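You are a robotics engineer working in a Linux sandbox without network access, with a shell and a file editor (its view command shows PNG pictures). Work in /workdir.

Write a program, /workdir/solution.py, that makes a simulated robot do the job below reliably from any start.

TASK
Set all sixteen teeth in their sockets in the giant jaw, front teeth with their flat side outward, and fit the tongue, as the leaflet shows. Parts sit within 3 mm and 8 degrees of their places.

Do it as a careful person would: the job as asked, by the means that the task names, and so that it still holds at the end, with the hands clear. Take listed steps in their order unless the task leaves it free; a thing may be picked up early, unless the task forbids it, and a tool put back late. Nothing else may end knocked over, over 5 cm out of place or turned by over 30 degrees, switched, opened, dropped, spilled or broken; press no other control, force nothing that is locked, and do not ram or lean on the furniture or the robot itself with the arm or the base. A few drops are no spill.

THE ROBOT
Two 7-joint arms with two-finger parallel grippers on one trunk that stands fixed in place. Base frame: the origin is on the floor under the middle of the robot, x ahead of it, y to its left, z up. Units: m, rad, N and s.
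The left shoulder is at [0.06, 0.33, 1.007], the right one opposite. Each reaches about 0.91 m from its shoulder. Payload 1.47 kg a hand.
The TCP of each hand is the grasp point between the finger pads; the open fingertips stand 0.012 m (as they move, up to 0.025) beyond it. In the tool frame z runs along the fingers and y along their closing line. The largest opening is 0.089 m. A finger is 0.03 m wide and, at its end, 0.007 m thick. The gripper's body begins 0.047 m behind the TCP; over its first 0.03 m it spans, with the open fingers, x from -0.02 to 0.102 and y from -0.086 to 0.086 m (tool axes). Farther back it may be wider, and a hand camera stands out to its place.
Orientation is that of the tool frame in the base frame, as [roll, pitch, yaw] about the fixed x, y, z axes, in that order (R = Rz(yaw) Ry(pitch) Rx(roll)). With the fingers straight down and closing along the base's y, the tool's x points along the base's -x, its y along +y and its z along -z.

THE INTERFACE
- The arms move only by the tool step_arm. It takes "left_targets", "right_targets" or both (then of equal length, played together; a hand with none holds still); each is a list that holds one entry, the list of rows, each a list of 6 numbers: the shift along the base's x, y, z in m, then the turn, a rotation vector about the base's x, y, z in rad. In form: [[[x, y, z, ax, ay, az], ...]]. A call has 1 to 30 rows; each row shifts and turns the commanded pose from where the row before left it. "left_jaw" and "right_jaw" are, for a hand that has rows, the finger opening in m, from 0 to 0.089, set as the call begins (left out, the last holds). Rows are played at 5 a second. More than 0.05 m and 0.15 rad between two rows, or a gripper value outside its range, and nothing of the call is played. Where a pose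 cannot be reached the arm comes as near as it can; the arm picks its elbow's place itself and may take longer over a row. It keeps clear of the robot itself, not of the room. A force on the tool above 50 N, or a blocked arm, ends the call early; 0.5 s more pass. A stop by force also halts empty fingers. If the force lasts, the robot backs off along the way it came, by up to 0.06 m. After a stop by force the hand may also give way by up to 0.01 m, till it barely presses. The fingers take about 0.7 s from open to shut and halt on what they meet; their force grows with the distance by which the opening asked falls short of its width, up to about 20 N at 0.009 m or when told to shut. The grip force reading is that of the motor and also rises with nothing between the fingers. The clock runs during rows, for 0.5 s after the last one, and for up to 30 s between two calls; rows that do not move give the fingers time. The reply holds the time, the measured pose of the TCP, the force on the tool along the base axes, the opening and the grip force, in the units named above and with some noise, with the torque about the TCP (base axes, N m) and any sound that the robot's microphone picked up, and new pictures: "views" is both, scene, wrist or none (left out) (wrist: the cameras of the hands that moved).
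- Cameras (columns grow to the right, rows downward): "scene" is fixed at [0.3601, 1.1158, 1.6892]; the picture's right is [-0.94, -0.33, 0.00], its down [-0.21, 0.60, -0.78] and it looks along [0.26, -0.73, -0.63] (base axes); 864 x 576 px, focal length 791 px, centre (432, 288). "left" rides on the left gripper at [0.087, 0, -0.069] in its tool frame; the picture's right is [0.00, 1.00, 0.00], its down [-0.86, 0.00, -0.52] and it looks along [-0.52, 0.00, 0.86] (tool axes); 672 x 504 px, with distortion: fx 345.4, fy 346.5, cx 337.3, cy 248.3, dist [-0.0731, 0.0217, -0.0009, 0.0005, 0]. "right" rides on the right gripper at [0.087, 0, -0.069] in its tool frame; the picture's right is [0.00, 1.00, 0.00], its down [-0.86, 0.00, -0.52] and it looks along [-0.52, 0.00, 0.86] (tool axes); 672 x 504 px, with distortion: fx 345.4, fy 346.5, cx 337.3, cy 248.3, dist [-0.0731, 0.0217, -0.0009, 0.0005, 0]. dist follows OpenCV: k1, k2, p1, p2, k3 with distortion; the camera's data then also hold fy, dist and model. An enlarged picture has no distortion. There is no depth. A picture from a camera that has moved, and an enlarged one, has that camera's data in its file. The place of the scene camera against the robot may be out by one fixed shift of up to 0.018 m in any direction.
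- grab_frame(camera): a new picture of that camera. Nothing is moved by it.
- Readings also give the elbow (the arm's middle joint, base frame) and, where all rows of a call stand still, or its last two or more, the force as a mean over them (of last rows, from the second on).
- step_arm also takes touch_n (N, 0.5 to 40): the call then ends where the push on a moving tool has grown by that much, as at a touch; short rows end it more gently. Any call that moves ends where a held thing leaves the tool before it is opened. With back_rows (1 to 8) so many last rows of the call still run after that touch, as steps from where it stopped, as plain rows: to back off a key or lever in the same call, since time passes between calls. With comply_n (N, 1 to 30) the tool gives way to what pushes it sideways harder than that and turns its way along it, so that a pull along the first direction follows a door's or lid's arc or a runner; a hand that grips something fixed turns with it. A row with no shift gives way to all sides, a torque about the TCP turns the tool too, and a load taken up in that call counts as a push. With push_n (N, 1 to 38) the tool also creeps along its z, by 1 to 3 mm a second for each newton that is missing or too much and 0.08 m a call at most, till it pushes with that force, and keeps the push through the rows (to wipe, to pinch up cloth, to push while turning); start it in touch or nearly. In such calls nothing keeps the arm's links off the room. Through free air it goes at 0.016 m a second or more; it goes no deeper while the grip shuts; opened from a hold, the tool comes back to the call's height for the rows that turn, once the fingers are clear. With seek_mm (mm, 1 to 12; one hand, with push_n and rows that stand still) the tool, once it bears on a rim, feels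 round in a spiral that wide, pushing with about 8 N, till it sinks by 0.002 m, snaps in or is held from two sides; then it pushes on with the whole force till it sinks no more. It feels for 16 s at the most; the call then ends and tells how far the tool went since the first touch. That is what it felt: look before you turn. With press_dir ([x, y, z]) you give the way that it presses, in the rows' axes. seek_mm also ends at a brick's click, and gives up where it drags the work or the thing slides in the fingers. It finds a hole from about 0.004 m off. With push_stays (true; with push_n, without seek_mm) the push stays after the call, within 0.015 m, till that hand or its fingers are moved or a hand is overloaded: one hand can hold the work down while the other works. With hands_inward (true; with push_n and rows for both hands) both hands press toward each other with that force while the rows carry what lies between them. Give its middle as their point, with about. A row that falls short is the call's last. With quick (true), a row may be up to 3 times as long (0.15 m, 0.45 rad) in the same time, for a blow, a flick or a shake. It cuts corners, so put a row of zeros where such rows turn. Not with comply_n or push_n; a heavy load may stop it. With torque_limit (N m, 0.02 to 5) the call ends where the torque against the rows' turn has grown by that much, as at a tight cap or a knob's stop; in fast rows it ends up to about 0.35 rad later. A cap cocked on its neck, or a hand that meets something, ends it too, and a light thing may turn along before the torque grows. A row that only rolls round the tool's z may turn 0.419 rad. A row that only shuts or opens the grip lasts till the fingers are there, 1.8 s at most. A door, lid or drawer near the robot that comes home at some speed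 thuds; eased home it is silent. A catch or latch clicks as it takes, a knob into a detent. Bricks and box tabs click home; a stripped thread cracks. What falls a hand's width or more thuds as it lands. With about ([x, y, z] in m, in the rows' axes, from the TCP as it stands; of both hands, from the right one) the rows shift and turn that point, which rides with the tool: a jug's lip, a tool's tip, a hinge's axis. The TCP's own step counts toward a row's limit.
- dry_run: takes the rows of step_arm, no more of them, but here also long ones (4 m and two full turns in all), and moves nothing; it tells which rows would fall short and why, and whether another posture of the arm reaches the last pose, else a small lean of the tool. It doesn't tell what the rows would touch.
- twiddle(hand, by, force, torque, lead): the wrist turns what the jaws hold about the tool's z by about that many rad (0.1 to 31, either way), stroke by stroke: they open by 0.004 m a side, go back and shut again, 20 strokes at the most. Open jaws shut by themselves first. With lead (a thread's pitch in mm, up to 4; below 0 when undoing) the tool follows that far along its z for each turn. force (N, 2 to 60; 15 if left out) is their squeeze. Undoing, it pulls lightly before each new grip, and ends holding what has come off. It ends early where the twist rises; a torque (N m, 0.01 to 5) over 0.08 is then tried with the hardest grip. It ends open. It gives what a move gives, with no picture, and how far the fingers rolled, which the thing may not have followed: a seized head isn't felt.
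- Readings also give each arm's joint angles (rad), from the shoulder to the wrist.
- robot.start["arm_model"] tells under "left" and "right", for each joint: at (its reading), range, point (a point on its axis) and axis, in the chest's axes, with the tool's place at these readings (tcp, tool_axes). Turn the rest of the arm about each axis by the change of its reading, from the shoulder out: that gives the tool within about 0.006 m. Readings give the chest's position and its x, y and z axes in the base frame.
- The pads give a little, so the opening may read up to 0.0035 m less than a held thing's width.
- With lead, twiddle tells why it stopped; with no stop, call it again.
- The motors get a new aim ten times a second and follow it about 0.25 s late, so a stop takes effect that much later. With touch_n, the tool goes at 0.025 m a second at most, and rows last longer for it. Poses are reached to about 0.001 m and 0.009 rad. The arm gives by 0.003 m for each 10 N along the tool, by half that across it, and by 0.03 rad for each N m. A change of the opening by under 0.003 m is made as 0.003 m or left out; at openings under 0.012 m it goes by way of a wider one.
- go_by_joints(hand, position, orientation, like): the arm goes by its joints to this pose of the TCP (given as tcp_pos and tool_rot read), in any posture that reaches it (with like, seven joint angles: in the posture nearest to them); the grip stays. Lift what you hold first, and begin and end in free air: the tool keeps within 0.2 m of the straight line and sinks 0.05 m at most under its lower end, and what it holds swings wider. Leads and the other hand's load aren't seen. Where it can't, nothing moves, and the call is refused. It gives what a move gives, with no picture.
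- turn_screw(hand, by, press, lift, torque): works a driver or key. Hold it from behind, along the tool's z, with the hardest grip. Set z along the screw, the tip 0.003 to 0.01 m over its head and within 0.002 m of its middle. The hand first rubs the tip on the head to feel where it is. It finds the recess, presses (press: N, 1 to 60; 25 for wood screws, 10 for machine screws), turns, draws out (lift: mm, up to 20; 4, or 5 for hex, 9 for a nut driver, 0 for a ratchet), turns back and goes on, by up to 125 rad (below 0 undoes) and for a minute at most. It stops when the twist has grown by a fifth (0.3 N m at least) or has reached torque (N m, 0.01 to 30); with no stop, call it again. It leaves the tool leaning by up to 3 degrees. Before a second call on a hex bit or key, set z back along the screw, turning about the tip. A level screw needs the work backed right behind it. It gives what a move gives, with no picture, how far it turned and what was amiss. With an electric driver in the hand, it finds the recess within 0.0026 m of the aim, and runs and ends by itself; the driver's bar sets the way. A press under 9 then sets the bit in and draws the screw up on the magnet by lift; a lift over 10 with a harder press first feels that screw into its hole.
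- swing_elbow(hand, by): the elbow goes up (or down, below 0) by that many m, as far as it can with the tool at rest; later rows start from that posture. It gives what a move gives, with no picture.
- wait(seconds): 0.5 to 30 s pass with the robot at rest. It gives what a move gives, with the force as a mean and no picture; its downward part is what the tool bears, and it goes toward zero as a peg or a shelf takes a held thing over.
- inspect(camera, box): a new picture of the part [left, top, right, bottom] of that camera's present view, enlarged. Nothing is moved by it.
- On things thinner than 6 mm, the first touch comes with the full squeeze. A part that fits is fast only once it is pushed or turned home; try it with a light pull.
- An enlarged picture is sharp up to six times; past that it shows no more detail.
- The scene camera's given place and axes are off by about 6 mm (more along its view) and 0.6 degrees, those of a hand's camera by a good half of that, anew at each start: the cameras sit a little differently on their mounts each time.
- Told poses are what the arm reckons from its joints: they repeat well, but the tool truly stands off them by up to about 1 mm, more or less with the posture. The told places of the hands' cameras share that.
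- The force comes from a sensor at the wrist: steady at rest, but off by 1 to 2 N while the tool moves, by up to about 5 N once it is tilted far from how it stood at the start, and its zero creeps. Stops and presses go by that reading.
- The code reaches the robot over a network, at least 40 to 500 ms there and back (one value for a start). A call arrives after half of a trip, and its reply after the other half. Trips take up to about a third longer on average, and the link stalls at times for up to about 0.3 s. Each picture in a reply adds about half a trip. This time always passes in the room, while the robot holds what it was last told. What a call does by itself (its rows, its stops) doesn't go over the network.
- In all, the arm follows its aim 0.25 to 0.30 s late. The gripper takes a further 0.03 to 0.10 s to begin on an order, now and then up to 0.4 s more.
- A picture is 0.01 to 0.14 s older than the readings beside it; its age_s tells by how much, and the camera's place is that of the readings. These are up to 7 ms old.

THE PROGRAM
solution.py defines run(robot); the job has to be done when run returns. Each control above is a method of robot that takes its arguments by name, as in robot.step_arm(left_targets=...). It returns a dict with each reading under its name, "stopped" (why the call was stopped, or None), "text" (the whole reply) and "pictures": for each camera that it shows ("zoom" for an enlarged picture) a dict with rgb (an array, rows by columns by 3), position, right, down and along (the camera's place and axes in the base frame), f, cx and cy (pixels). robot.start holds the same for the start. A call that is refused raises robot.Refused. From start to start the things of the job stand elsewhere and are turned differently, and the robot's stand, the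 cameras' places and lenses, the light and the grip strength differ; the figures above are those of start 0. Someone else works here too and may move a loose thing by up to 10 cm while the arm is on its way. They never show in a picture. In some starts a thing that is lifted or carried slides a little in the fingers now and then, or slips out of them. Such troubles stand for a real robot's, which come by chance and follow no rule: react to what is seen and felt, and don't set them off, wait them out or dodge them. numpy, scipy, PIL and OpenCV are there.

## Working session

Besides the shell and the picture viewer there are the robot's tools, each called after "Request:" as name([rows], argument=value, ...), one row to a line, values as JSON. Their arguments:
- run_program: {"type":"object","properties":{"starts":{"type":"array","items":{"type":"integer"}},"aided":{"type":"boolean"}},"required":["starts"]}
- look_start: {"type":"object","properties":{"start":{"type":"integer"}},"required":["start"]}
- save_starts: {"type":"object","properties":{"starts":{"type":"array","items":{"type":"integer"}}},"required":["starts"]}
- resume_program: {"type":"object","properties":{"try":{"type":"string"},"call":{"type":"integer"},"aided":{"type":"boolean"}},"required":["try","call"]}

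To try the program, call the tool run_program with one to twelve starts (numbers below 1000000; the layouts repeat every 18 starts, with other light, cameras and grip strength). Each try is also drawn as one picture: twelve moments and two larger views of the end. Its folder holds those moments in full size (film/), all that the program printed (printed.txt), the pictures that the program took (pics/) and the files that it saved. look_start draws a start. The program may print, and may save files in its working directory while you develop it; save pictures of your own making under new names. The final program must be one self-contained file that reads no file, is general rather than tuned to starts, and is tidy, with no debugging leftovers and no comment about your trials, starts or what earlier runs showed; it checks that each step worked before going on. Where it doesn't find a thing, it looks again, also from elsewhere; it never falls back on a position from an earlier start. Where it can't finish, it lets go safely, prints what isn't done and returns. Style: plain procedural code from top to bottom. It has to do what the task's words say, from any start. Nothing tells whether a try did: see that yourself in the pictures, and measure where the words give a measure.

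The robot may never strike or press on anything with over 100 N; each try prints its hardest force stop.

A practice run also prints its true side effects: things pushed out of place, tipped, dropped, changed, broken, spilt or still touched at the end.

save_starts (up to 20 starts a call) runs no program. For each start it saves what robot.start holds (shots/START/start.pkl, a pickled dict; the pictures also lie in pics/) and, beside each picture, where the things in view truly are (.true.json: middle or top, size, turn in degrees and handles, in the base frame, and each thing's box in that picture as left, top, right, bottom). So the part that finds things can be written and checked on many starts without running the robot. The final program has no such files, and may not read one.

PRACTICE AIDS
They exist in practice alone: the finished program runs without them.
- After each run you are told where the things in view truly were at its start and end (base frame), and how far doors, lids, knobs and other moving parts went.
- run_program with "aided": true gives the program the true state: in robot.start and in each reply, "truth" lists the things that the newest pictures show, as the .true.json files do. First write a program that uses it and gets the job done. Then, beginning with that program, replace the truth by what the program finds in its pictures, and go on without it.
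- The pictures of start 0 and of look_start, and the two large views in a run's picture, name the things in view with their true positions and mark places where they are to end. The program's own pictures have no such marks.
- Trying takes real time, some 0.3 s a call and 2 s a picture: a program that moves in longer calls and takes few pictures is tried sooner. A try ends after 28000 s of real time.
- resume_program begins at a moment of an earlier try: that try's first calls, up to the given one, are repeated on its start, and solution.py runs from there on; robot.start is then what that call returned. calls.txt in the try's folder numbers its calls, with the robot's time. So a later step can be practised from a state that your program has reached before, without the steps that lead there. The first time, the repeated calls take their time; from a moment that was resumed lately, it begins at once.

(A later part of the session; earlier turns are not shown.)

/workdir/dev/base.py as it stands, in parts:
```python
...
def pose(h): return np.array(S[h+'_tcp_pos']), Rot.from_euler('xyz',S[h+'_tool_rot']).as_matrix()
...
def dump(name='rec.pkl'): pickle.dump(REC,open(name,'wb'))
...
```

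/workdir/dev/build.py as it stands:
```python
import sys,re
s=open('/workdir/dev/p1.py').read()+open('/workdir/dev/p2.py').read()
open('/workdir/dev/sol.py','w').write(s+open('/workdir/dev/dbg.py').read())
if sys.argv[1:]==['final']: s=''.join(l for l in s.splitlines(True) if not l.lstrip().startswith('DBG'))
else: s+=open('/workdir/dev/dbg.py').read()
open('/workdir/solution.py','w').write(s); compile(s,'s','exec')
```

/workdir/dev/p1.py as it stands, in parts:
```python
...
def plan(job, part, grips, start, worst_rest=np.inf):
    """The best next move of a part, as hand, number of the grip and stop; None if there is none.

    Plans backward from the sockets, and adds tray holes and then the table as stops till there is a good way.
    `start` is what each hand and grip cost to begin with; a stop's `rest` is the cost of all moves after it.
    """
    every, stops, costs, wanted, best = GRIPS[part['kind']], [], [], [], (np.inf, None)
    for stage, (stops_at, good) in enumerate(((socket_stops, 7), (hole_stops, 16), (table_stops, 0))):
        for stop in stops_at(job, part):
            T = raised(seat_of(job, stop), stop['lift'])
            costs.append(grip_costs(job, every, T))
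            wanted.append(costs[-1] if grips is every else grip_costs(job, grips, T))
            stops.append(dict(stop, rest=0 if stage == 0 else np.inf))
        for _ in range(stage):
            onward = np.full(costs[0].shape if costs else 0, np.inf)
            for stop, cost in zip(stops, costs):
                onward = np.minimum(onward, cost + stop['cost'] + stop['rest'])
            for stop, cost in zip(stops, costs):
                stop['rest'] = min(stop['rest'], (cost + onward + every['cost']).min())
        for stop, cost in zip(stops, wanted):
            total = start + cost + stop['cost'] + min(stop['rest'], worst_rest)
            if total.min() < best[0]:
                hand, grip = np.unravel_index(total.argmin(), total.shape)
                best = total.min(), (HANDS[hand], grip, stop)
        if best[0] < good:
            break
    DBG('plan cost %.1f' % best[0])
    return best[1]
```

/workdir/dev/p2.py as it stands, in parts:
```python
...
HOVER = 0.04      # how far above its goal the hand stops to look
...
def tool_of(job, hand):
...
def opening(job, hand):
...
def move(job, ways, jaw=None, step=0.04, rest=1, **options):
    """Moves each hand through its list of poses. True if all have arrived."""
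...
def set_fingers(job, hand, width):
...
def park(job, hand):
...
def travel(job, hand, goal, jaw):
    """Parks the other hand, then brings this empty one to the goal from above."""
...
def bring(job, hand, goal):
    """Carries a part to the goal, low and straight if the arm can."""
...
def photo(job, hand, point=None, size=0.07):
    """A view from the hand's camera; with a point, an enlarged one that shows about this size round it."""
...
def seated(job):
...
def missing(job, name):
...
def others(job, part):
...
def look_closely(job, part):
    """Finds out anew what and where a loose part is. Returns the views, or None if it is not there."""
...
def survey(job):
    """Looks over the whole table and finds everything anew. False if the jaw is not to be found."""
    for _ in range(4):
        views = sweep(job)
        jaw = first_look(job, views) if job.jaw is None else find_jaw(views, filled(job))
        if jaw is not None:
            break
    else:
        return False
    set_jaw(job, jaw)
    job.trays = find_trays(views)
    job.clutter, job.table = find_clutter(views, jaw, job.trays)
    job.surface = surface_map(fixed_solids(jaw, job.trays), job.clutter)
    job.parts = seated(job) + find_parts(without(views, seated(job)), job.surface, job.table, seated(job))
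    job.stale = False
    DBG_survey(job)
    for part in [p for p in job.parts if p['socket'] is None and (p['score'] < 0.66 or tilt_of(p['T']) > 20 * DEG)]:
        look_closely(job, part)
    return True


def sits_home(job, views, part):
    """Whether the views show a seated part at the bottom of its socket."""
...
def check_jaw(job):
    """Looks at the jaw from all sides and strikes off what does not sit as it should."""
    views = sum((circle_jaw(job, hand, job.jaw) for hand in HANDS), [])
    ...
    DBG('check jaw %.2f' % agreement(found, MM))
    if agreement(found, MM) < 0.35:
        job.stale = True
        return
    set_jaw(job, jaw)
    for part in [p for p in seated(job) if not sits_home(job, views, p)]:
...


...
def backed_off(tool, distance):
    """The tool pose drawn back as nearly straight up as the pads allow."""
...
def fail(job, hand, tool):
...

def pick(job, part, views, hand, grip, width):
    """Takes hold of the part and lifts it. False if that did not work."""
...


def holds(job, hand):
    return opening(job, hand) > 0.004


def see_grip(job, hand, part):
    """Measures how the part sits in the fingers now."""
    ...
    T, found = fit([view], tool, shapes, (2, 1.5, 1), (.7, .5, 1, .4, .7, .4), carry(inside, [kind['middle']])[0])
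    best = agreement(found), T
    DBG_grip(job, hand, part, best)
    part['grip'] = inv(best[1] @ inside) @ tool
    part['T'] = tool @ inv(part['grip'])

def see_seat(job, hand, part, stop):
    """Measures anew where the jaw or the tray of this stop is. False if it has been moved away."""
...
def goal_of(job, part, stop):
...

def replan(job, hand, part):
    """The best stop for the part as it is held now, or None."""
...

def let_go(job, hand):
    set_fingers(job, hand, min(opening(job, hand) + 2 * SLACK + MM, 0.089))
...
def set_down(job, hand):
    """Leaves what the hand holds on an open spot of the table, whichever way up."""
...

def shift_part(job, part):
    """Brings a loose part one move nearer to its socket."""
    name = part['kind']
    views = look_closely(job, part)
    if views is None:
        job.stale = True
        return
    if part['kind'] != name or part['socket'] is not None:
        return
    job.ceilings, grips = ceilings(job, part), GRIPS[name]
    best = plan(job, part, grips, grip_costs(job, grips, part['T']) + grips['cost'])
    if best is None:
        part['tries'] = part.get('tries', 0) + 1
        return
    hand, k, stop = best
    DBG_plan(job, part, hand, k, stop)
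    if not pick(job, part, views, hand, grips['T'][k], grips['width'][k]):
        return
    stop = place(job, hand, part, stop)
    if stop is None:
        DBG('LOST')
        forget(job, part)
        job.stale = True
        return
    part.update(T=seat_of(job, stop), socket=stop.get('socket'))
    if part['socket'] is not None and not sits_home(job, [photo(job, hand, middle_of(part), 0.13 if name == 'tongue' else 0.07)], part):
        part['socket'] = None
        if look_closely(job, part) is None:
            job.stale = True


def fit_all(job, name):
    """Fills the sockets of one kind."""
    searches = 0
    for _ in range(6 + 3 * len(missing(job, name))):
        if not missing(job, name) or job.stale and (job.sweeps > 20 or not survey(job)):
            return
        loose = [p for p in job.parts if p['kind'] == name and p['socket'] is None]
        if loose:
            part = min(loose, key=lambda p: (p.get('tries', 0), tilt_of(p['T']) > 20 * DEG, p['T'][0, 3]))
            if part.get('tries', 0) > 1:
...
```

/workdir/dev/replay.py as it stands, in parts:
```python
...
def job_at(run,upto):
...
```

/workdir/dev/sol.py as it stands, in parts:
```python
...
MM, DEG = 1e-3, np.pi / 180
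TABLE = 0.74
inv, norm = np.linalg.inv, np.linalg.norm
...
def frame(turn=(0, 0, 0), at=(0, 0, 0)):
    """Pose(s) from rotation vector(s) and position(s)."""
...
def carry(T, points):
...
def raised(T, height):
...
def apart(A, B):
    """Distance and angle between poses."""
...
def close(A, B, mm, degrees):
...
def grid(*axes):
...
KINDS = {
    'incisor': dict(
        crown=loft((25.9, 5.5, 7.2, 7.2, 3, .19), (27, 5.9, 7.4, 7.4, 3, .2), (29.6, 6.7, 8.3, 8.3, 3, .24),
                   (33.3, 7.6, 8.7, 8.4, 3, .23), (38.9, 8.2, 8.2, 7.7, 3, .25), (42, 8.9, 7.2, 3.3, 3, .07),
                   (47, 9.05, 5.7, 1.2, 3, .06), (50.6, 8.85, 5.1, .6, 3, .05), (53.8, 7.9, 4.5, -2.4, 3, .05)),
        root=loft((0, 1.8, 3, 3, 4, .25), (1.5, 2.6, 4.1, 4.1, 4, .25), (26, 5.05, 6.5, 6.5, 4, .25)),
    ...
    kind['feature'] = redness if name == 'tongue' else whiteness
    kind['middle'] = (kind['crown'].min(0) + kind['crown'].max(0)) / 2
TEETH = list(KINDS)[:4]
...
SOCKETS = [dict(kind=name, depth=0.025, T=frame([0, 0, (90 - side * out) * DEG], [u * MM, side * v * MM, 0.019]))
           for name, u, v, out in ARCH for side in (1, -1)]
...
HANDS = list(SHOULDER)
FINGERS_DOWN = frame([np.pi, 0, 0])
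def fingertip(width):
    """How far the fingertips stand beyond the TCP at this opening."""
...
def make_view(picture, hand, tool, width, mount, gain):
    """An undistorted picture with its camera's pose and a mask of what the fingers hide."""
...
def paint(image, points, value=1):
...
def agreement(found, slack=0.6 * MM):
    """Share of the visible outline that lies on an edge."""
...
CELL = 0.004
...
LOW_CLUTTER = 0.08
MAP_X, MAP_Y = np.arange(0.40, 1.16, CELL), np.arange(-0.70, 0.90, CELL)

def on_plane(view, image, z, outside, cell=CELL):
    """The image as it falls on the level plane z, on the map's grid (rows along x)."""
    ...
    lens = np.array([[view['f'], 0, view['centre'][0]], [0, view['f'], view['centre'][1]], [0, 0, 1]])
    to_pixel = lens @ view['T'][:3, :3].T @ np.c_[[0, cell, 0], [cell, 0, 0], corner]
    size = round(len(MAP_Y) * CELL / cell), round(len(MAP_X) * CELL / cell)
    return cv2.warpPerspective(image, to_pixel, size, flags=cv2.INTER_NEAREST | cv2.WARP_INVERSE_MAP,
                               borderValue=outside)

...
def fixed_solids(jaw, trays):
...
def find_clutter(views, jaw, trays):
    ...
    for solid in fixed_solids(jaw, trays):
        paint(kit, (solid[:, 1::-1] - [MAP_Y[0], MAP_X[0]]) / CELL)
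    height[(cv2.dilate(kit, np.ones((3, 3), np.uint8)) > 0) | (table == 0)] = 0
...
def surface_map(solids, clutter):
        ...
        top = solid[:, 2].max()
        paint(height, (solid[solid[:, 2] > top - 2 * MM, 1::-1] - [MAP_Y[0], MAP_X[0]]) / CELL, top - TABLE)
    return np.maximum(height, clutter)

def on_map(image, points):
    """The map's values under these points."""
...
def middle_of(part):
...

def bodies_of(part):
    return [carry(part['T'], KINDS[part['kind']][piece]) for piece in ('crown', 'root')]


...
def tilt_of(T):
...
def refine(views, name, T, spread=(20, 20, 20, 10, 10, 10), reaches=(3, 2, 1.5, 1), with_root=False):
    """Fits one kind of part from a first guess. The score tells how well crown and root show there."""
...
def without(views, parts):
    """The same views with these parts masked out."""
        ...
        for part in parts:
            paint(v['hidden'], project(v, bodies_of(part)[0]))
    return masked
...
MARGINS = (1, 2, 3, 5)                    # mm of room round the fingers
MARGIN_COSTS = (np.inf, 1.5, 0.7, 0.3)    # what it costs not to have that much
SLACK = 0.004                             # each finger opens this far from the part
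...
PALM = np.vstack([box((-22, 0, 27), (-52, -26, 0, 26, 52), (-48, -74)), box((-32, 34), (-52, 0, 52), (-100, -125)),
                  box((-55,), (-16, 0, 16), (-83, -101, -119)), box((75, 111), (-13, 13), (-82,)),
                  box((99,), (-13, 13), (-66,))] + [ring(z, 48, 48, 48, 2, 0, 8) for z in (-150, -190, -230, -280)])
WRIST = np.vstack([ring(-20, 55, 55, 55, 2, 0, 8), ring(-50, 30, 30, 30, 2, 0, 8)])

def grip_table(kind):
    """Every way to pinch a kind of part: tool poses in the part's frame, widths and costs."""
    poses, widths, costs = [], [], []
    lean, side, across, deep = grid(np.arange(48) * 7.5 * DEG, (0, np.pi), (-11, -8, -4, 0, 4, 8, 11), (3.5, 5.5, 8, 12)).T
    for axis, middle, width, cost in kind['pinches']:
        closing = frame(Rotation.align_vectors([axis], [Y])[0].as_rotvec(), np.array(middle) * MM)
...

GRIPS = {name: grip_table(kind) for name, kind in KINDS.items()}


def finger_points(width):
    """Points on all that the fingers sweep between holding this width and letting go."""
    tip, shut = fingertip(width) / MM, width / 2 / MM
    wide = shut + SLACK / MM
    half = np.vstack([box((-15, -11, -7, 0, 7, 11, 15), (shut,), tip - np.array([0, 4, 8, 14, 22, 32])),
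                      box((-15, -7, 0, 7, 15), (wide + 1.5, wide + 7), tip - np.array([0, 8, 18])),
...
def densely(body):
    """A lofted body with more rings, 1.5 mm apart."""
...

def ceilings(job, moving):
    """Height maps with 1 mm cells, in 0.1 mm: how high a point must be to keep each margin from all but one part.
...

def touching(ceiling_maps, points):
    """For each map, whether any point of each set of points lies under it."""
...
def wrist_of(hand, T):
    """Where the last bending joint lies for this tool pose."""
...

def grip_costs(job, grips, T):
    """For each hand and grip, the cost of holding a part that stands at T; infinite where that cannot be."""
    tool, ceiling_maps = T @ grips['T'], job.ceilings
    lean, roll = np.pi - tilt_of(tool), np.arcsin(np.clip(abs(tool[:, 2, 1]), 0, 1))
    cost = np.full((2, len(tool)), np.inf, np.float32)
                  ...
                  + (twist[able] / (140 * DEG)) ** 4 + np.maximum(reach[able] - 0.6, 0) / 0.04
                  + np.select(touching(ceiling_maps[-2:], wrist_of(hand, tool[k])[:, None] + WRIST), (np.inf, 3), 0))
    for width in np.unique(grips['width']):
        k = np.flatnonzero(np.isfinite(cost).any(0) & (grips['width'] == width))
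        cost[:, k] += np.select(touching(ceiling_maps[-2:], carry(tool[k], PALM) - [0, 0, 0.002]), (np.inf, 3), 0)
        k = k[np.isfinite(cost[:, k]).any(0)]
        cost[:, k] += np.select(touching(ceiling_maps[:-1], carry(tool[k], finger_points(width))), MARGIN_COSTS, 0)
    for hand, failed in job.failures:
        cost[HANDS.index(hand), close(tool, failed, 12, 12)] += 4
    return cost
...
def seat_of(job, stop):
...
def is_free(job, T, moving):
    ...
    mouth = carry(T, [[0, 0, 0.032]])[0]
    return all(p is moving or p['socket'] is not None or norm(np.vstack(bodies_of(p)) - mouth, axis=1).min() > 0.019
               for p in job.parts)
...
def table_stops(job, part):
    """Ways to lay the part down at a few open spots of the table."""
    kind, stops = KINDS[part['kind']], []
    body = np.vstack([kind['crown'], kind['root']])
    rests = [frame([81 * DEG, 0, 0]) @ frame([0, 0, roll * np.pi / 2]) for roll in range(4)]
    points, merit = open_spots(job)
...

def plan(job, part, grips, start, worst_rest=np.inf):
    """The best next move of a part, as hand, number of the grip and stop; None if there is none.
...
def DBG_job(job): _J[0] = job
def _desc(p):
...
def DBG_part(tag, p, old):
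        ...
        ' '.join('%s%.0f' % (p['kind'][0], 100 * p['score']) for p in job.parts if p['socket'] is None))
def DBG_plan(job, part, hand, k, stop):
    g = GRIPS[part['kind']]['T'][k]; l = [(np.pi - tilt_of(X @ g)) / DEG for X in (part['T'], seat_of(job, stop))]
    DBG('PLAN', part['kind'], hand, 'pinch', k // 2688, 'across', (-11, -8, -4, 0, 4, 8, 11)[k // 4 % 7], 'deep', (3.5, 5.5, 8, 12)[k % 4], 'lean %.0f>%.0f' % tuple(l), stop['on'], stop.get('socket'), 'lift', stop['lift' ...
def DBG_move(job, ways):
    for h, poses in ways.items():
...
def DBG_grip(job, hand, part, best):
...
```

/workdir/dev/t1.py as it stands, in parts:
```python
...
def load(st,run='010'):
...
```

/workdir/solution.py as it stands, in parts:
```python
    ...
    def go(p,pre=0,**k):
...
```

```bash
cd /workdir/dev; cp p1.py p1_v2.py; cp p2.py p2_v2.py; python - <<'E'
s=open('p1.py').read()
def rep(a,b,n=1):
    global s
    assert s.count(a)==n,(a,s.count(a)); s=s.replace(a,b)
rep('''def grip_table(kind):
    """Every way to pinch a kind of part: tool poses in the part's frame, widths and costs."""''','''def grip_table(pinches):
    """Every way to lay the fingers on these pinches: tool poses in the part's frame, widths and costs."""''')
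rep("    for axis, middle, width, cost in kind['pinches']:","    for axis, middle, width, cost in pinches:")
rep('''GRIPS = {name: grip_table(kind) for name, kind in KINDS.items()}
''','''GRIPS = {name: grip_table(kind['pinches']) for name, kind in KINDS.items()}


def grips_for(part):
    """The grips of the part's kind; for a tooth also slantwise ones, of which one is level as the tooth lies."""
    kind, slantwise = KINDS[part['kind']], []
    for angle in np.arctan2(-part['T'][2, 0], part['T'][2, 1]) + np.arange(6 * (part['kind'] in TEETH)) * 30 * DEG:
        axis = np.cos(angle) * X + np.sin(angle) * Y
        along = kind['crown'] @ axis / MM
        slantwise.append((axis, 36 * Z + axis * (along.min() + along.max()) / 2, np.ptp(along), 3))
    return grip_table(kind['pinches'] + slantwise)
''')
rep("    wide = shut + SLACK / MM\n","    wide = shut + SLACK / MM * (width > 0)\n")
i=s.index('def ceilings('); j=s.index('def touching(')
s=s[:i]+'''def ceilings(job, parts):
    """Height maps with 1 mm cells, in 0.1 mm: how high a point must be to keep each margin from the fixed things
    and from these parts."""
    height = cv2.resize((job.clutter * 1e4).astype(np.int16), None, fx=4, fy=4, interpolation=cv2.INTER_NEAREST)
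    height[:max(0, 4 * job.table.any(1).argmax() - 20)] = -1000
    solids = fixed_solids(job.jaw, job.trays) + [carry(p['T'], densely(KINDS[p['kind']][piece]))
                                                 for p in parts for piece in ('crown', 'root')]
    slices = [(z[z <= level].max(), solid[z > level - 1.5]) for solid in solids for z in [(solid[:, 2] - TABLE) / MM]
              for level in np.unique(np.ceil(z / 1.5)) * 1.5]
    kit = np.full_like(height, -1000)
    for top, points in sorted(slices, key=lambda s: s[0]):
        paint(kit, on_grid(points, MM), int(top * 10))
    return [cv2.dilate(np.maximum(height, kit), cv2.getStructuringElement(cv2.MORPH_ELLIPSE, (2 * m - 1,) * 2))
            + np.int16(8 * m - 8) for m in MARGINS]


'''+s[j:]
rep('''def grip_costs(job, grips, T):
    """For each hand and grip, the cost of holding a part that stands at T; infinite where that cannot be."""
    tool, ceiling_maps = T @ grips['T'], job.ceilings
''','''def grip_costs(job, grips, T):
    """For each hand and grip, the cost of holding a part that stands at T; infinite where that cannot be."""
    tool = T @ grips['T']
''')
rep("np.select(touching(ceiling_maps[-2:], wrist_of(hand, tool[k])[:, None] + WRIST), (np.inf, 3), 0))","np.select(touching(job.ceilings[-1:], wrist_of(hand, tool[k])[:, None] + WRIST), [np.inf]))")
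rep("np.select(touching(ceiling_maps[-2:], carry(tool[k], PALM) - [0, 0, 0.002]), (np.inf, 3), 0)","np.select(touching(job.ceilings[-1:], carry(tool[k], PALM)), [np.inf])")
rep("np.select(touching(ceiling_maps[:-1], carry(tool[k], finger_points(width))), MARGIN_COSTS, 0)","np.select(touching(job.ceilings, carry(tool[k], finger_points(width))), MARGIN_COSTS)")
rep("close(tool, failed, 12, 12)] += 4","close(tool, failed, 15, 25)] += 4")
rep("paint(kit, (solid[:, 1::-1] - [MAP_Y[0], MAP_X[0]]) / CELL)","paint(kit, on_grid(solid))")
rep("paint(height, (solid[solid[:, 2] > top - 2 * MM, 1::-1] - [MAP_Y[0], MAP_X[0]]) / CELL, top - TABLE)\n    return np.maximum(height, clutter)",
    "paint(height, on_grid(solid[solid[:, 2] > top - 2 * MM]), top - TABLE)\n    return np.maximum(height, ndimage.minimum_filter(clutter, 7))")
rep('''def on_plane(view''','''def on_grid(points, cell=CELL):
    """Column and row of points on the map."""
    return (points[..., 1::-1] - [MAP_Y[0], MAP_X[0]]) / cell


def on_plane(view''')
rep("def on_plane(view, image, z, outside, cell=CELL):","def on_plane(view, image, z, outside):")
rep("np.c_[[0, cell, 0], [cell, 0, 0], corner]\n    size = round(len(MAP_Y) * CELL / cell), round(len(MAP_X) * CELL / cell)\n    return cv2.warpPerspective(image, to_pixel, size, flags=cv2.INTER_NEAREST | cv2.WARP_INVERSE_MAP,\n                               borderValue=outside)",
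    "np.c_[[0, CELL, 0], [CELL, 0, 0], corner]\n    return cv2.warpPerspective(image, to_pixel, (len(MAP_Y), len(MAP_X)), borderValue=outside,\n                               flags=cv2.INTER_NEAREST | cv2.WARP_INVERSE_MAP)")
i=s.index('def plan(job')
s=s[:i]+'''def plan(job, part, grips, start, barred=(), worst_rest=np.inf):
    """The best next move of a part, with its hand, grip, width and stop; None if there is none.

    Plans backward from the sockets, and adds tray holes and then the table as stops till there is a good way.
    `start` is what each hand and grip cost to begin with; a stop's `rest` is the cost of all moves after it.
    """
    usable = np.isfinite(start).any(0)
    grips, start = {key: values[usable] for key, values in grips.items()}, start[:, usable]
    every, stops, best = GRIPS[part['kind']], [], dict(cost=np.inf)
    for stage, (stops_at, good) in enumerate(((socket_stops, 7), (hole_stops, 16), (table_stops, 0)) * usable.any()):
        for stop in stops_at(job, part):
            T = raised(seat_of(job, stop), stop['lift'])
            stops.append(dict(stop, rest=0 if stage == 0 else np.inf, now=grip_costs(job, grips, T) + start))
        for _ in range(stage):
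            onward = np.inf
            for stop in stops:
                if 'later' not in stop:
                    stop['later'] = grip_costs(job, every, raised(seat_of(job, stop), stop['lift']))
                onward = np.minimum(onward, stop['later'] + stop['cost'] + stop['rest'])
            for stop in stops:
                stop['rest'] = min(stop['rest'], (stop['later'] + onward + every['cost']).min())
        for stop in stops:
            cost = stop['now'].min() + stop['cost'] + min(stop['rest'], worst_rest)
            if cost < best['cost'] and stop['on'] not in barred:
                hand, k = np.unravel_index(stop['now'].argmin(), start.shape)
                best = dict(cost=cost, hand=HANDS[hand], grip=grips['T'][k], width=grips['width'][k], stop=stop,
                            first=start[hand, k])
        if best['cost'] < good:
            break
    return best if 'stop' in best else None


# ---------------------------------------------------------------- planning a push

PUSH_STEP = 0.005


def push_table():
    """Ways to hold the shut fingers for a push along x, at each step of a line that passes over the origin."""
    azimuth, lean, swing = grid(np.arange(12) * 30 * DEG, np.arange(5) * 15 * DEG, np.arange(4) * 90 * DEG).T
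    T = (frame(np.c_[np.cos(azimuth), np.sin(azimuth), 0 * lean] * lean[:, None]) @ frame(np.outer(swing, Z))
         @ FINGERS_DOWN @ frame(at=-fingertip(0) * Z))
    T[:, 2, 3] += 0.004 - carry(T, finger_points(0))[..., 2].min(1)
    T = frame(at=np.outer(np.arange(-14, 15) * PUSH_STEP, X))[:, None] @ T
    return dict(T=T.reshape(-1, 4, 4), width=np.zeros(T.shape[:2]).ravel(), cost=1.5 * abs(np.cos(swing)))


PUSHES = push_table()


def plan_push(job, part, grips, worth):
    """The best straight push of a part to where gripping it costs less than `worth`: hand, first and last pose."""
    body = np.vstack([densely(KINDS[part['kind']][piece]) for piece in ('crown', 'root')])[::5]
    body, centre = carry(part['T'], body * [0.85, 0.85, 1]), carry(part['T'], [0.85 * KINDS[part['kind']]['middle']])[0]
    with_part = SimpleNamespace(ceilings=ceilings(job, job.parts), failures=job.failures)
    inland, best = ndimage.distance_transform_edt(job.table) * CELL, (np.inf, None)
    for heading in np.arange(0, 360, 10) * DEG:
        line = frame(heading * Z, [*centre[:2], np.vstack(bodies_of(part))[:, 2].min()])
        shifts = np.outer(np.arange(1, 15) * PUSH_STEP, line[:3, 0])
        blocked = touching(job.ceilings[:1], body + shifts[:, None] + 0.002 * Z)[0] | (
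            on_map(inland, centre + shifts) < min(0.04, on_map(inland, centre)))
        lengths = [n for n in (3, 6, 10, 14) if not blocked[:n].any()]
        if not lengths:
            continue
        clear, path = (grip_costs(world, PUSHES, line).reshape(2, 29, -1) for world in (with_part, job))
        first = 14 - np.isfinite(clear[:, 14::-1]).argmax(1)[:, None]
        for n in lengths:
            passed = (np.arange(29)[:, None] >= first) & (np.arange(29)[:, None] <= first + n + 1)
            cost = np.where(passed, np.maximum(path, np.take_along_axis(clear, first, 1)), 0).max(1) + PUSHES['cost'] + n / 5
            if cost.min() < best[0]:
                after = (grip_costs(job, grips, frame(at=shifts[n - 1]) @ part['T']) + grips['cost']).min()
                hand, k = np.unravel_index(cost.argmin(), cost.shape)
                if after <= worth and cost.min() + min(after, 20 - n / 2) < best[0]:
                    begin = line @ PUSHES['T'].reshape(29, -1, 4, 4)[first[hand, 0, k], k]
                    best = cost.min() + min(after, 20 - n / 2), (HANDS[hand], begin, frame(at=(n + 1) * shifts[0]) @ begin)
                    DBG('push option', round(heading / DEG), n, '%.1f %.1f' % (cost.min(), after))
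    return best[1]
'''
open('p1.py','w').write(s)

s=open('p2.py').read()
rep('''    job.stale = False
    DBG_survey''','''    for part in job.parts:
        paint(job.clutter, on_grid(carry(part['T'], np.vstack(list(KINDS[part['kind']][k] for k in ('crown', 'root'))) * [1.2, 1.2, 1])), 0)
    job.stale = False
    DBG_survey''')
i=s.index('def pick('); j=s.index('def holds(')
s=s[:i]+'''def hover_over(part, tool, width):
    """The tool pose drawn back till the fingers are well above the part."""
    overlap = np.vstack(bodies_of(part))[:, 2].max() - carry(tool, finger_points(width))[:, 2].min()
    return backed_off(tool, max(HOVER, 1.2 * overlap + 0.006))


def still_there(job, hand, part):
    """An enlarged view of the part, or None if it is no longer where it was."""
    views = without([photo(job, hand, middle_of(part), 0.13 if part['kind'] == 'tongue' else 0.07)], seated(job))
    seen = refine(views, part['kind'], part['T'], (2, 2, 2, 1.5, 1.5, 1.5))
    DBG_part('pre', seen, part)
    return views if seen['shows'] > 0.4 and norm(middle_of(seen) - middle_of(part)) < 0.004 else None


def pick(job, part, views, hand, grip, width):
    """Takes hold of the part and lifts it. False if that did not work."""
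    goal = part['T'] @ grip
    latest = travel(job, hand, hover_over(part, goal, width), width + 2 * SLACK) and still_there(job, hand, part)
    if not latest:
        fail(job, hand, goal)
        return False
    part['T'] = refine(views + latest * 2, part['kind'], part['T'], (1, 1, 2, 2, 2, 1), (2, 1.5))['T']
    goal = part['T'] @ grip
    move(job, {hand: [hover_over(part, goal, width), goal]}, step=0.004, rest=0, touch_n=3)
    if close(tool_of(job, hand), goal, 3, 3):
        set_fingers(job, hand, 0)
        DBG('gripped %.1f of %.1f' % (opening(job, hand) / MM, width / MM), job.now[hand + '_wrist_force'])
        if -0.0035 < opening(job, hand) - width < 0.003:
            part.update(grip=inv(part['T']) @ tool_of(job, hand), width=opening(job, hand))
            if move(job, {hand: [raised(tool_of(job, hand), 0.03)]}, step=0.01, rest=0) or not holds(job, hand):
                return True
        set_fingers(job, hand, width + 2 * SLACK)
    fail(job, hand, goal)
    move(job, {hand: [backed_off(tool_of(job, hand), HOVER)]}, step=0.02, rest=0)
    return False


def push(job, part, hand, begin, end):
    """Sets the shut fingers down beside the part and shoves it along."""
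    DBG('PUSH', hand, begin[:3, 3] * 1e3, (end - begin)[:3, 3] * 1e3, 'lean %.0f' % (180 - tilt_of(begin) / DEG))
    if not (travel(job, hand, raised(begin, 0.06), 0) and move(job, {hand: [begin]}, step=0.004, rest=0, touch_n=3)
            and move(job, {hand: [end]}, step=0.003, rest=0, touch_n=3)):
        fail(job, hand, begin)
    back = frame(at=(begin - end)[:3, 3] * 0.003 / apart(begin, end)[0]) @ tool_of(job, hand)
    move(job, {hand: [back, raised(back, HOVER)]}, step=0.01)
    job.stale = True


'''+s[j:]
rep('''    best = agreement(found), T
    DBG_grip(job, hand, part, best)
    part['grip'] = inv(best[1] @ inside) @ tool
''','''    DBG_grip(job, hand, part, (agreement(found), T))
    part['grip'] = inv(T @ inside) @ tool
''')
rep('''    if agreement(found, MM) < 0.35:
        return False
    if stop['on'] == 'jaw':''','''    if agreement(found, MM) < 0.35:
        job.stale = True
        return False
    if stop['on'] == 'jaw':''')
i=s.index('def replan('); j=s.index('def let_go(')
s=s[:i]+'''def replan(job, hand, part, barred):
    """The best stop for the part as it is held now, or None."""
    job.ceilings = ceilings(job, others(job, part))
    start = np.array([[0 if h == hand else np.inf] for h in HANDS])
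    best = plan(job, part, dict(T=part['grip'][None], width=np.array([opening(job, hand)])), start, barred, 40)
    return best and best['stop']


def lower(job, hand, part, stop):
    """Lowers the held part into its stop, and feels to each side if it lands on the rim. True once it is in."""
    goal = goal_of(job, part, stop)
    along = np.cross(goal[:3, 1], Z)
    sides = np.array([along, np.cross(along, Z)]) / norm(along) * (0.002 if part['kind'] == 'tongue' else 0.004)
    for offset in ((0, 0), (1, 0), (-1, 0), (2, 0), (-2, 0), (0, .7), (0, -.7)):
        aim = frame(at=offset @ sides) @ goal
        move(job, {hand: [raised(aim, 0.034)]}, step=0.015, rest=0)
        move(job, {hand: [aim]}, step=0.004, rest=0, touch_n=3)
        short = (tool_of(job, hand) - aim)[2, 3]
        DBG('lowered, short %.1f' % (short / MM), job.now[hand + '_wrist_force'])
        if not holds(job, hand):
            return False
        if short < max(0.006, stop.get('depth', 0.022) - stop['lift'] - 0.01):
            return True
        move(job, {hand: [raised(aim, max(0.034, short + 0.005))]}, step=0.01, rest=0)
    return False


def place(job, hand, part, stop):
    """Takes the held part to its stop, or else to the next best, and lets go. Returns where it was left, or None."""
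    barred = []
    while stop and abs(opening(job, hand) - part['width']) < 0.003:
        if (bring(job, hand, raised(goal_of(job, part, stop), 0.06)) and abs(opening(job, hand) - part['width']) < 0.003
                and see_seat(job, hand, part, stop)):
            see_grip(job, hand, part)
            if lower(job, hand, part, stop):
                let_go(job, hand)
                return stop
        if holds(job, hand):
            fail(job, hand, goal_of(job, part, stop))
            barred.append(stop['on'])
            stop = replan(job, hand, part, barred)
    if holds(job, hand):
        set_down(job, hand)
    return None


'''+s[j:]
i=s.index('def shift_part(')
s=s[:i]+'''def shift_part(job, part):
    """Brings a loose part one move nearer to its socket. False if there is no such move."""
    name, expected = part['kind'], middle_of(part)
    views = look_closely(job, part)
    if views is None or norm(middle_of(part) - expected) > 0.012:
        job.stale = True
    if job.stale or part['kind'] != name or part['socket'] is not None:
        return True
    job.ceilings, grips = ceilings(job, others(job, part)), grips_for(part)
    best = plan(job, part, grips, grip_costs(job, grips, part['T']) + grips['cost'])
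    DBG_plan(job, part, best)
    if best is None or best['first'] > 14:
        shove = plan_push(job, part, grips, best['first'] - 6 if best else np.inf)
        if shove:
            push(job, part, *shove)
        if shove or best is None:
            return bool(shove)
    hand = best['hand']
    if not pick(job, part, views, hand, best['grip'], best['width']):
        return True
    stop = place(job, hand, part, best['stop'])
    if stop is None:
        DBG('LOST')
        job.stale = True
        return True
    part.update(T=seat_of(job, stop), socket=stop.get('socket'))
    if part['socket'] is not None and not sits_home(job, [photo(job, hand, middle_of(part), 0.13 if name == 'tongue' else 0.07)], part):
        part['socket'] = None
        if look_closely(job, part) is None:
            job.stale = True
    return True


def fit_all(job, name):
    """Fills the sockets of one kind, the handiest part first."""
    searches, stuck = 0, []
    for _ in range(10 + 2 * len(missing(job, name))):
        if not missing(job, name) or job.stale and not survey(job):
            return
        loose = [p for p in job.parts if p['kind'] == name and p['socket'] is None and not any(overlap(p, s) for s in stuck)]
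        if loose:
            part = min(loose, key=lambda p: (tilt_of(p['T']) > 20 * DEG, p['T'][0, 3]))
            stuck = [] if shift_part(job, part) else stuck + [part]
        elif searches == 2:
            return
        else:
            job.stale, searches, stuck = True, searches + 1, []


def run(robot):
    job = SimpleNamespace(robot=robot, now=dict(robot.start), cameras={}, jaw=None, parts=[], failures=[], sweeps=0,
                          stale=True, mounts={hand: np.eye(4) for hand in HANDS},
                          gains={hand: np.ones(3, np.float32) for hand in HANDS})
    DBG_job(job)
    for hand in HANDS:
        view = make_view(robot.start['pictures'][hand], hand, tool_of(job, hand), 0.089, np.eye(4), job.gains[hand])
        job.cameras[hand] = dict(view, T=inv(view['tool']) @ view['T'])
    for _ in range(2):
        for name in KINDS:
            fit_all(job, name)
        if job.stale and not survey(job):
            break
        check_jaw(job)
        if len(seated(job)) == len(SOCKETS) and not job.stale:
            break
    for hand in HANDS:
        park(job, hand)
    left = [f'{len(missing(job, name))} x {name}' for name in KINDS if missing(job, name)]
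    print('Not fitted: ' + ', '.join(left) if left else 'All sixteen teeth and the tongue are in place.')
'''
open('p2.py','w').write(s)
s=open('dbg.py').read()
i=s.index('def DBG_plan'); j=s.index('def DBG_move')
s=s[:i]+'''def DBG_plan(job, part, best):
    if best is None: return DBG('NOPLAN')
    g, stop = best['grip'], best['stop']; l = [(np.pi - tilt_of(X @ g)) / DEG for X in (part['T'], seat_of(job, stop))]
    G = grips_for(part); k = abs(G['T'] - g).sum((1, 2)).argmin()
    DBG('PLAN', part['kind'], best['hand'], 'pinch', k // 2688, 'across', (-11, -8, -4, 0, 4, 8, 11)[k // 4 % 7], 'deep', (3.5, 5.5, 8, 12)[k % 4], 'lean %.0f>%.0f' % tuple(l), 'cost %.1f/%.1f' % (best['first'], best['cost']), stop['on'], stop.get('socket'), 'lift', stop['lift'] * 1e3)
'''+s[j:]
open('dbg.py','w').write(s)
E
python build.py
cat > t10.py <<'E'
from replay import *
from sol import *
import time,pickle
def DBG(*a): print('   ',*a)
sol.DBG=DBG
J={}
for run,upto in (('014_start18',61),('014_start19',61),('014_start21',61),('014_start22',61),('014_start25',61),('014_start28',61)):
    job,C=job_at(run,upto); job.robot=None; job.cameras=None; job.now=None; J[run]=job
pickle.dump(J,open('jobs.pkl','wb'))
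E
python t10.py 2>&1 | cut -c1-200 | grep -v calibrated | head -20
```

```text
    SURVEY jaw [724.8 124.5 739.8] -2.7 trays [(array([ 718.6, -134.4]), 5), (array([674.6, 385.1]), 0)] i100 p97 i96 m95 p95 p94 i93 p92 m92 m92 c92 m90 i89 m87 c83 m73 t73
    SURVEY jaw [739.3 230.2 740.2] 0.1 trays [(array([694.2, -27.4]), 0), (array([673.5, 485.1]), 0)] i98 m95 i95 c93 p93 p91 m91 i89 p88 m84 m83 p82 m82 i82 c77 m76 i75 t73 t47
    SURVEY jaw [740.5 181.4 739.3] 0.1 trays [(array([690.9, -73.9]), 0), (array([674.1, 436. ]), 0)] p91 c91 m90 m90 p90 m88 p88 p88 m87 m86 i85 i85 i85 m84 c82 i79 t76 t45
    SURVEY jaw [739.2 179.3 740.5] -0.1 trays [(array([689.8, -75.9]), 0), (array([677.6, 432.2]), 0)] c97 m97 p96 m95 i94 p93 i93 m92 m86 p86 m86 m84 p84 i84 c82 i78 t77 t49
    SURVEY jaw [734.3  73.2 740.5] 0.8 trays [(array([ 675.8, -184. ]), -7), (array([674.6, 334.8]), 0)] i101 p94 m93 p90 m90 m88 p88 i87 c86 i86 m85 i84 p83 m82 c77 m76 t70
    SURVEY jaw [726.5 123.5 740.4] 0.8 trays [(array([ 690.4, -126. ]), 0), (array([673.9, 384.5]), 0)] p101 m99 c97 c95 i94 m93 i92 p92 p91 p90 m90 i90 i89 m89 m87 m83 t78
```

```bash
cd /workdir/dev; python - <<'E'
import pickle
from sol import *
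J=pickle.load(open('jobs.pkl','rb'))
for r,job in J.items():
    for p in job.parts:
        if p['score']<.5 or (r.endswith('19') and p['kind']=='incisor'): print(r,sol_d if 0 else p['kind'],middle_of(p)*1e3,round(tilt_of(p['T'])/DEG),round(p['score'],2))
E
```

```text
014_start19 incisor [752.8 586.7 785.2] 0 0.98
014_start19 incisor [619.3 -57.5 779.9] 0 0.95
014_start19 incisor [619.1  93.  779.8] 0 0.89
014_start19 incisor [643.4 512.2 785. ] 0 0.82
014_start19 incisor [609.  720.8 794.7] 84 0.75
014_start19 tongue [952.5 105.3 812.5] 86 0.47
014_start21 tongue [972.5 105.3 815.7] 77 0.45
014_start22 tongue [1011.   -29.3  806.9] 132 0.49
```

```bash
cd /workdir/dev; python - <<'E'
s=open('p1.py').read()
def rep(a,b,n=1):
    global s
    assert s.count(a)==n,(a,s.count(a)); s=s.replace(a,b)
rep("    return np.maximum(height, ndimage.minimum_filter(clutter, 7))","    return np.maximum(height, clutter * (ndimage.binary_erosion(clutter, iterations=3) | (clutter > LOW_CLUTTER + MM)))")
rep('''def bodies_of(part):
    return [carry(part['T'], KINDS[part['kind']][piece]) for piece in ('crown', 'root')]
''','''def body_of(part):
    return carry(part['T'], KINDS[part['kind']]['body'])
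''')
rep("    kind['middle'] = (kind","    kind['body'] = np.vstack([kind['crown'], kind['root']])\n    kind['middle'] = (kind")
s=s.replace("np.vstack(bodies_of(part))","body_of(part)").replace("np.vstack(bodies_of(p))","body_of(p)")
rep("bodies_of(part)[0]","carry(part['T'], KINDS[part['kind']]['crown'])")
rep('''    kind, stops = KINDS[part['kind']], []
    body = np.vstack([kind['crown'], kind['root']])
''','''    body, stops = KINDS[part['kind']]['body'], []
''')
rep('''def touching(''','''def clear_round(job, part):
    """Sets the ceilings for moving this part. Clutter that was mapped on the very spot where it lies is the part."""
    if body_of(part)[:, 2].min() < TABLE + 0.005:
        paint(job.clutter, on_grid(carry(part['T'], KINDS[part['kind']]['body'] * [1.2, 1.2, 1])), 0)
    job.ceilings = ceilings(job, [p for p in job.parts if p is not part])


def touching(''')
print([l for l in s.splitlines() if 'bodies_of' in l])
open('p1.py','w').write(s)
s=open('p2.py').read()
s=s.replace("np.vstack(bodies_of(part))","body_of(part)")
i=s.index("    for part in job.parts:\n        paint(job.clutter"); j=s.index("    job.stale = False\n    DBG_survey"); s=s[:i]+s[j:]
rep("    job.ceilings, grips = ceilings(job, others(job, part)), grips_for(part)\n","    clear_round(job, part)\n    grips = grips_for(part)\n")
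open('p2.py','w').write(s)
E
grep -n "bodies_of" p1.py p2.py; python build.py; python t10.py 2>&1 | sed 's/trays.*)\]//' | grep -v calibrated | head -20
cat > t11.py <<'E'
import pickle,time,sys,copy
import sol
from sol import *
def DBG(*a): print('   ',*a)
sol.DBG=DBG
J=pickle.load(open('jobs.pkl','rb'))
def trial(job,part):
    t=time.time(); clear_round(job,part); grips=grips_for(part)
    best=plan(job,part,grips,grip_costs(job,grips,part['T'])+grips['cost']); print(sol._desc(part)); DBG_plan(job,part,best); t1=time.time()
    if best is None or best['first']>14:
        sh=plan_push(job,part,grips,best['first']-6 if best else np.inf)
        if sh: print('    PUSH',sh[0],sh[1][:3,3]*1e3,(sh[2]-sh[1])[:3,3]*1e3,sh[1][:3,2],sh[1][:3,0])
    print('    t %.1f %.1f'%(t1-t,time.time()-t1))
def seat_before(job,name):
    for k in KINDS:
        if k==name: break
        for p in [p for p in job.parts if p['kind']==k]:
            if missing(job,k): i=missing(job,k)[0]; p.update(socket=i,T=job.jaw@SOCKETS[i]['T'])
if __name__=='__main__':
  for r,job0 in J.items():
    for n,p in enumerate(job0.parts):
        if tilt_of(p['T'])>20*DEG or (r.endswith('21') and p['kind']=='incisor' and p['T'][1,3]<0):
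            job=copy.deepcopy(job0); p=job.parts[n]; seat_before(job,p['kind']); print(r,end=' '); trial(job,p)
E
python t11.py
```

```text
[]
    SURVEY jaw [724.8 124.5 739.8] -2.7  i100 p97 i96 m95 p95 p94 i93 p92 m92 m92 c92 m90 i89 m87 c83 m73 t73
    SURVEY jaw [739.3 230.2 740.2] 0.1  i98 m95 i95 c93 p93 p91 m91 i89 p88 m84 m83 p82 m82 i82 c77 m76 t73
    SURVEY jaw [740.5 181.4 739.3] 0.1  p91 c91 m90 m90 p90 m88 p88 p88 m87 m86 i85 i85 i85 m84 c82 i79 t76
    SURVEY jaw [739.2 179.3 740.5] -0.1  c97 m97 p96 m95 i94 p93 i93 m92 m86 p86 m86 m84 p84 i84 c82 i78 t77
    SURVEY jaw [734.3  73.2 740.5] 0.8  i101 p94 m93 p90 m90 m88 p88 i87 c86 i86 m85 i84 p83 m82 c77 m76 t70
    SURVEY jaw [726.5 123.5 740.4] 0.8  p101 m99 c97 c95 i94 m93 i92 p92 p91 p90 m90 i90 i89 m89 m87 m83 t78
014_start18 Traceback (most recent call last):
  File "/workdir/dev/t11.py", line 23, in <module>
    job=copy.deepcopy(job0); p=job.parts[n]; seat_before(job,p['kind']); print(r,end=' '); trial(job,p)
                                                                                           ~~~~~^^^^^^^
  File "/workdir/dev/t11.py", line 9, in trial
    best=plan(job,part,grips,grip_costs(job,grips,part['T'])+grips['cost']); print(sol._desc(part)); DBG_plan(job,part,best); t1=time.time()
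  File "/workdir/dev/sol.py", line 886, in plan
    for stage, (stops_at, good) in enumerate(((socket_stops, 7), (hole_stops, 16), (table_stops, 0)) * usable.any()):
                                             ~~~~~~~~~~~~~~~~~~~~~~~~~~~~~~~~~~~~~~~~~~~~~~~~~~~~~~~~^~~~~~~~~~~~~~
TypeError: can't multiply sequence by non-int of type 'numpy.bool'
```

```bash
cd /workdir/dev; python - <<'E'
s=open('p1.py').read()
s=s.replace("(table_stops, 0)) * usable.any()):","(table_stops, 0))):").replace("    usable = np.isfinite(start).any(0)\n","    usable = np.isfinite(start).any(0)\n    if not usable.any():\n        return None\n")
open('p1.py','w').write(s)
E
python build.py; python t11.py
```

```text
014_start18 mol [885.8 498.5  11.4] tilt 179 yaw 69 sc 0.73/0.65
    NOPLAN
    push option 0 3 4.7 6.0
    push option 10 3 3.3 6.1
    push option 70 3 3.2 5.9
    push option 80 3 3.2 5.8
    push option 90 3 2.7 5.8
    push option 110 3 2.5 5.6
    push option 260 3 4.9 2.6
    push option 300 6 2.9 4.1
    PUSH left [856.  515.9 772.2] [ 17.5 -30.3   0. ] [ 0.6  0.4 -0.7] [0.6 0.4 0.7]
    t 6.5 1.4
014_start19 pre [713.   96.4  13.7] tilt 79 yaw 139 sc 0.88/0.74
    NOPLAN
    push option 0 3 2.9 inf
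    push option 0 6 3.5 inf
    push option 0 10 4.4 6.9
    PUSH left [680.3 100.8 771. ] [55.  0.  0.] [ 0.1 -0.2 -1. ] [1.  0.  0.1]
    t 0.1 0.8
014_start21 inc [ 758.8 -187.8   39.9] tilt 0 yaw -75 sc 0.85/0.74
    PLAN incisor right pinch 10 across -8 deep 8 lean 30>30 cost 4.5/6.4 jaw 1 lift 4.0
    t 0.1 0.0
014_start21 inc [ 668.  -193.5   39.4] tilt 0 yaw 63 sc 0.79/0.72
    PLAN incisor right pinch 10 across 0 deep 5.5 lean 23>22 cost 5.5/6.9 jaw 1 lift 4.0
    t 0.1 0.0
014_start22 inc [590.9 533.7   8.6] tilt 118 yaw 33 sc 0.78/0.79
    NOPLAN
    push option 0 3 1.0 inf
    push option 50 3 0.9 6.5
    push option 60 3 1.0 5.3
    push option 60 6 1.6 3.6
    push option 70 6 1.6 3.5
    push option 80 3 1.0 3.7
    push option 90 3 1.0 3.5
    PUSH left [598.6 483.7 769. ] [ 0. 20.  0.] [-0.3 -0.  -1. ] [ 1.  -0.  -0.3]
    t 5.5 4.2
014_start25 inc [575.3 391.6   7.7] tilt 83 yaw -168 sc 1.01/0.85
    PLAN incisor left pinch 7 across -11 deep 5.5 lean 75>7 cost 10.2/11.4 jaw 0 lift 1.0
    t 0.3 0.0
014_start28 inc [ 578.4 -154.5   11. ] tilt 82 yaw 174 sc 0.92/0.78
    PLAN incisor left pinch 2 across -11 deep 5.5 lean 67>15 cost 6.3/7.2 jaw 1 lift 1.0
    t 0.3 0.0
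014_start28 mol [868.4 454.9  14.9] tilt 76 yaw -165 sc 0.83/0.73
    PLAN molar left pinch 2 across -8 deep 8 lean 37>31 cost 2.7/18.6 table None lift 1.0
    t 6.0 0.0
```

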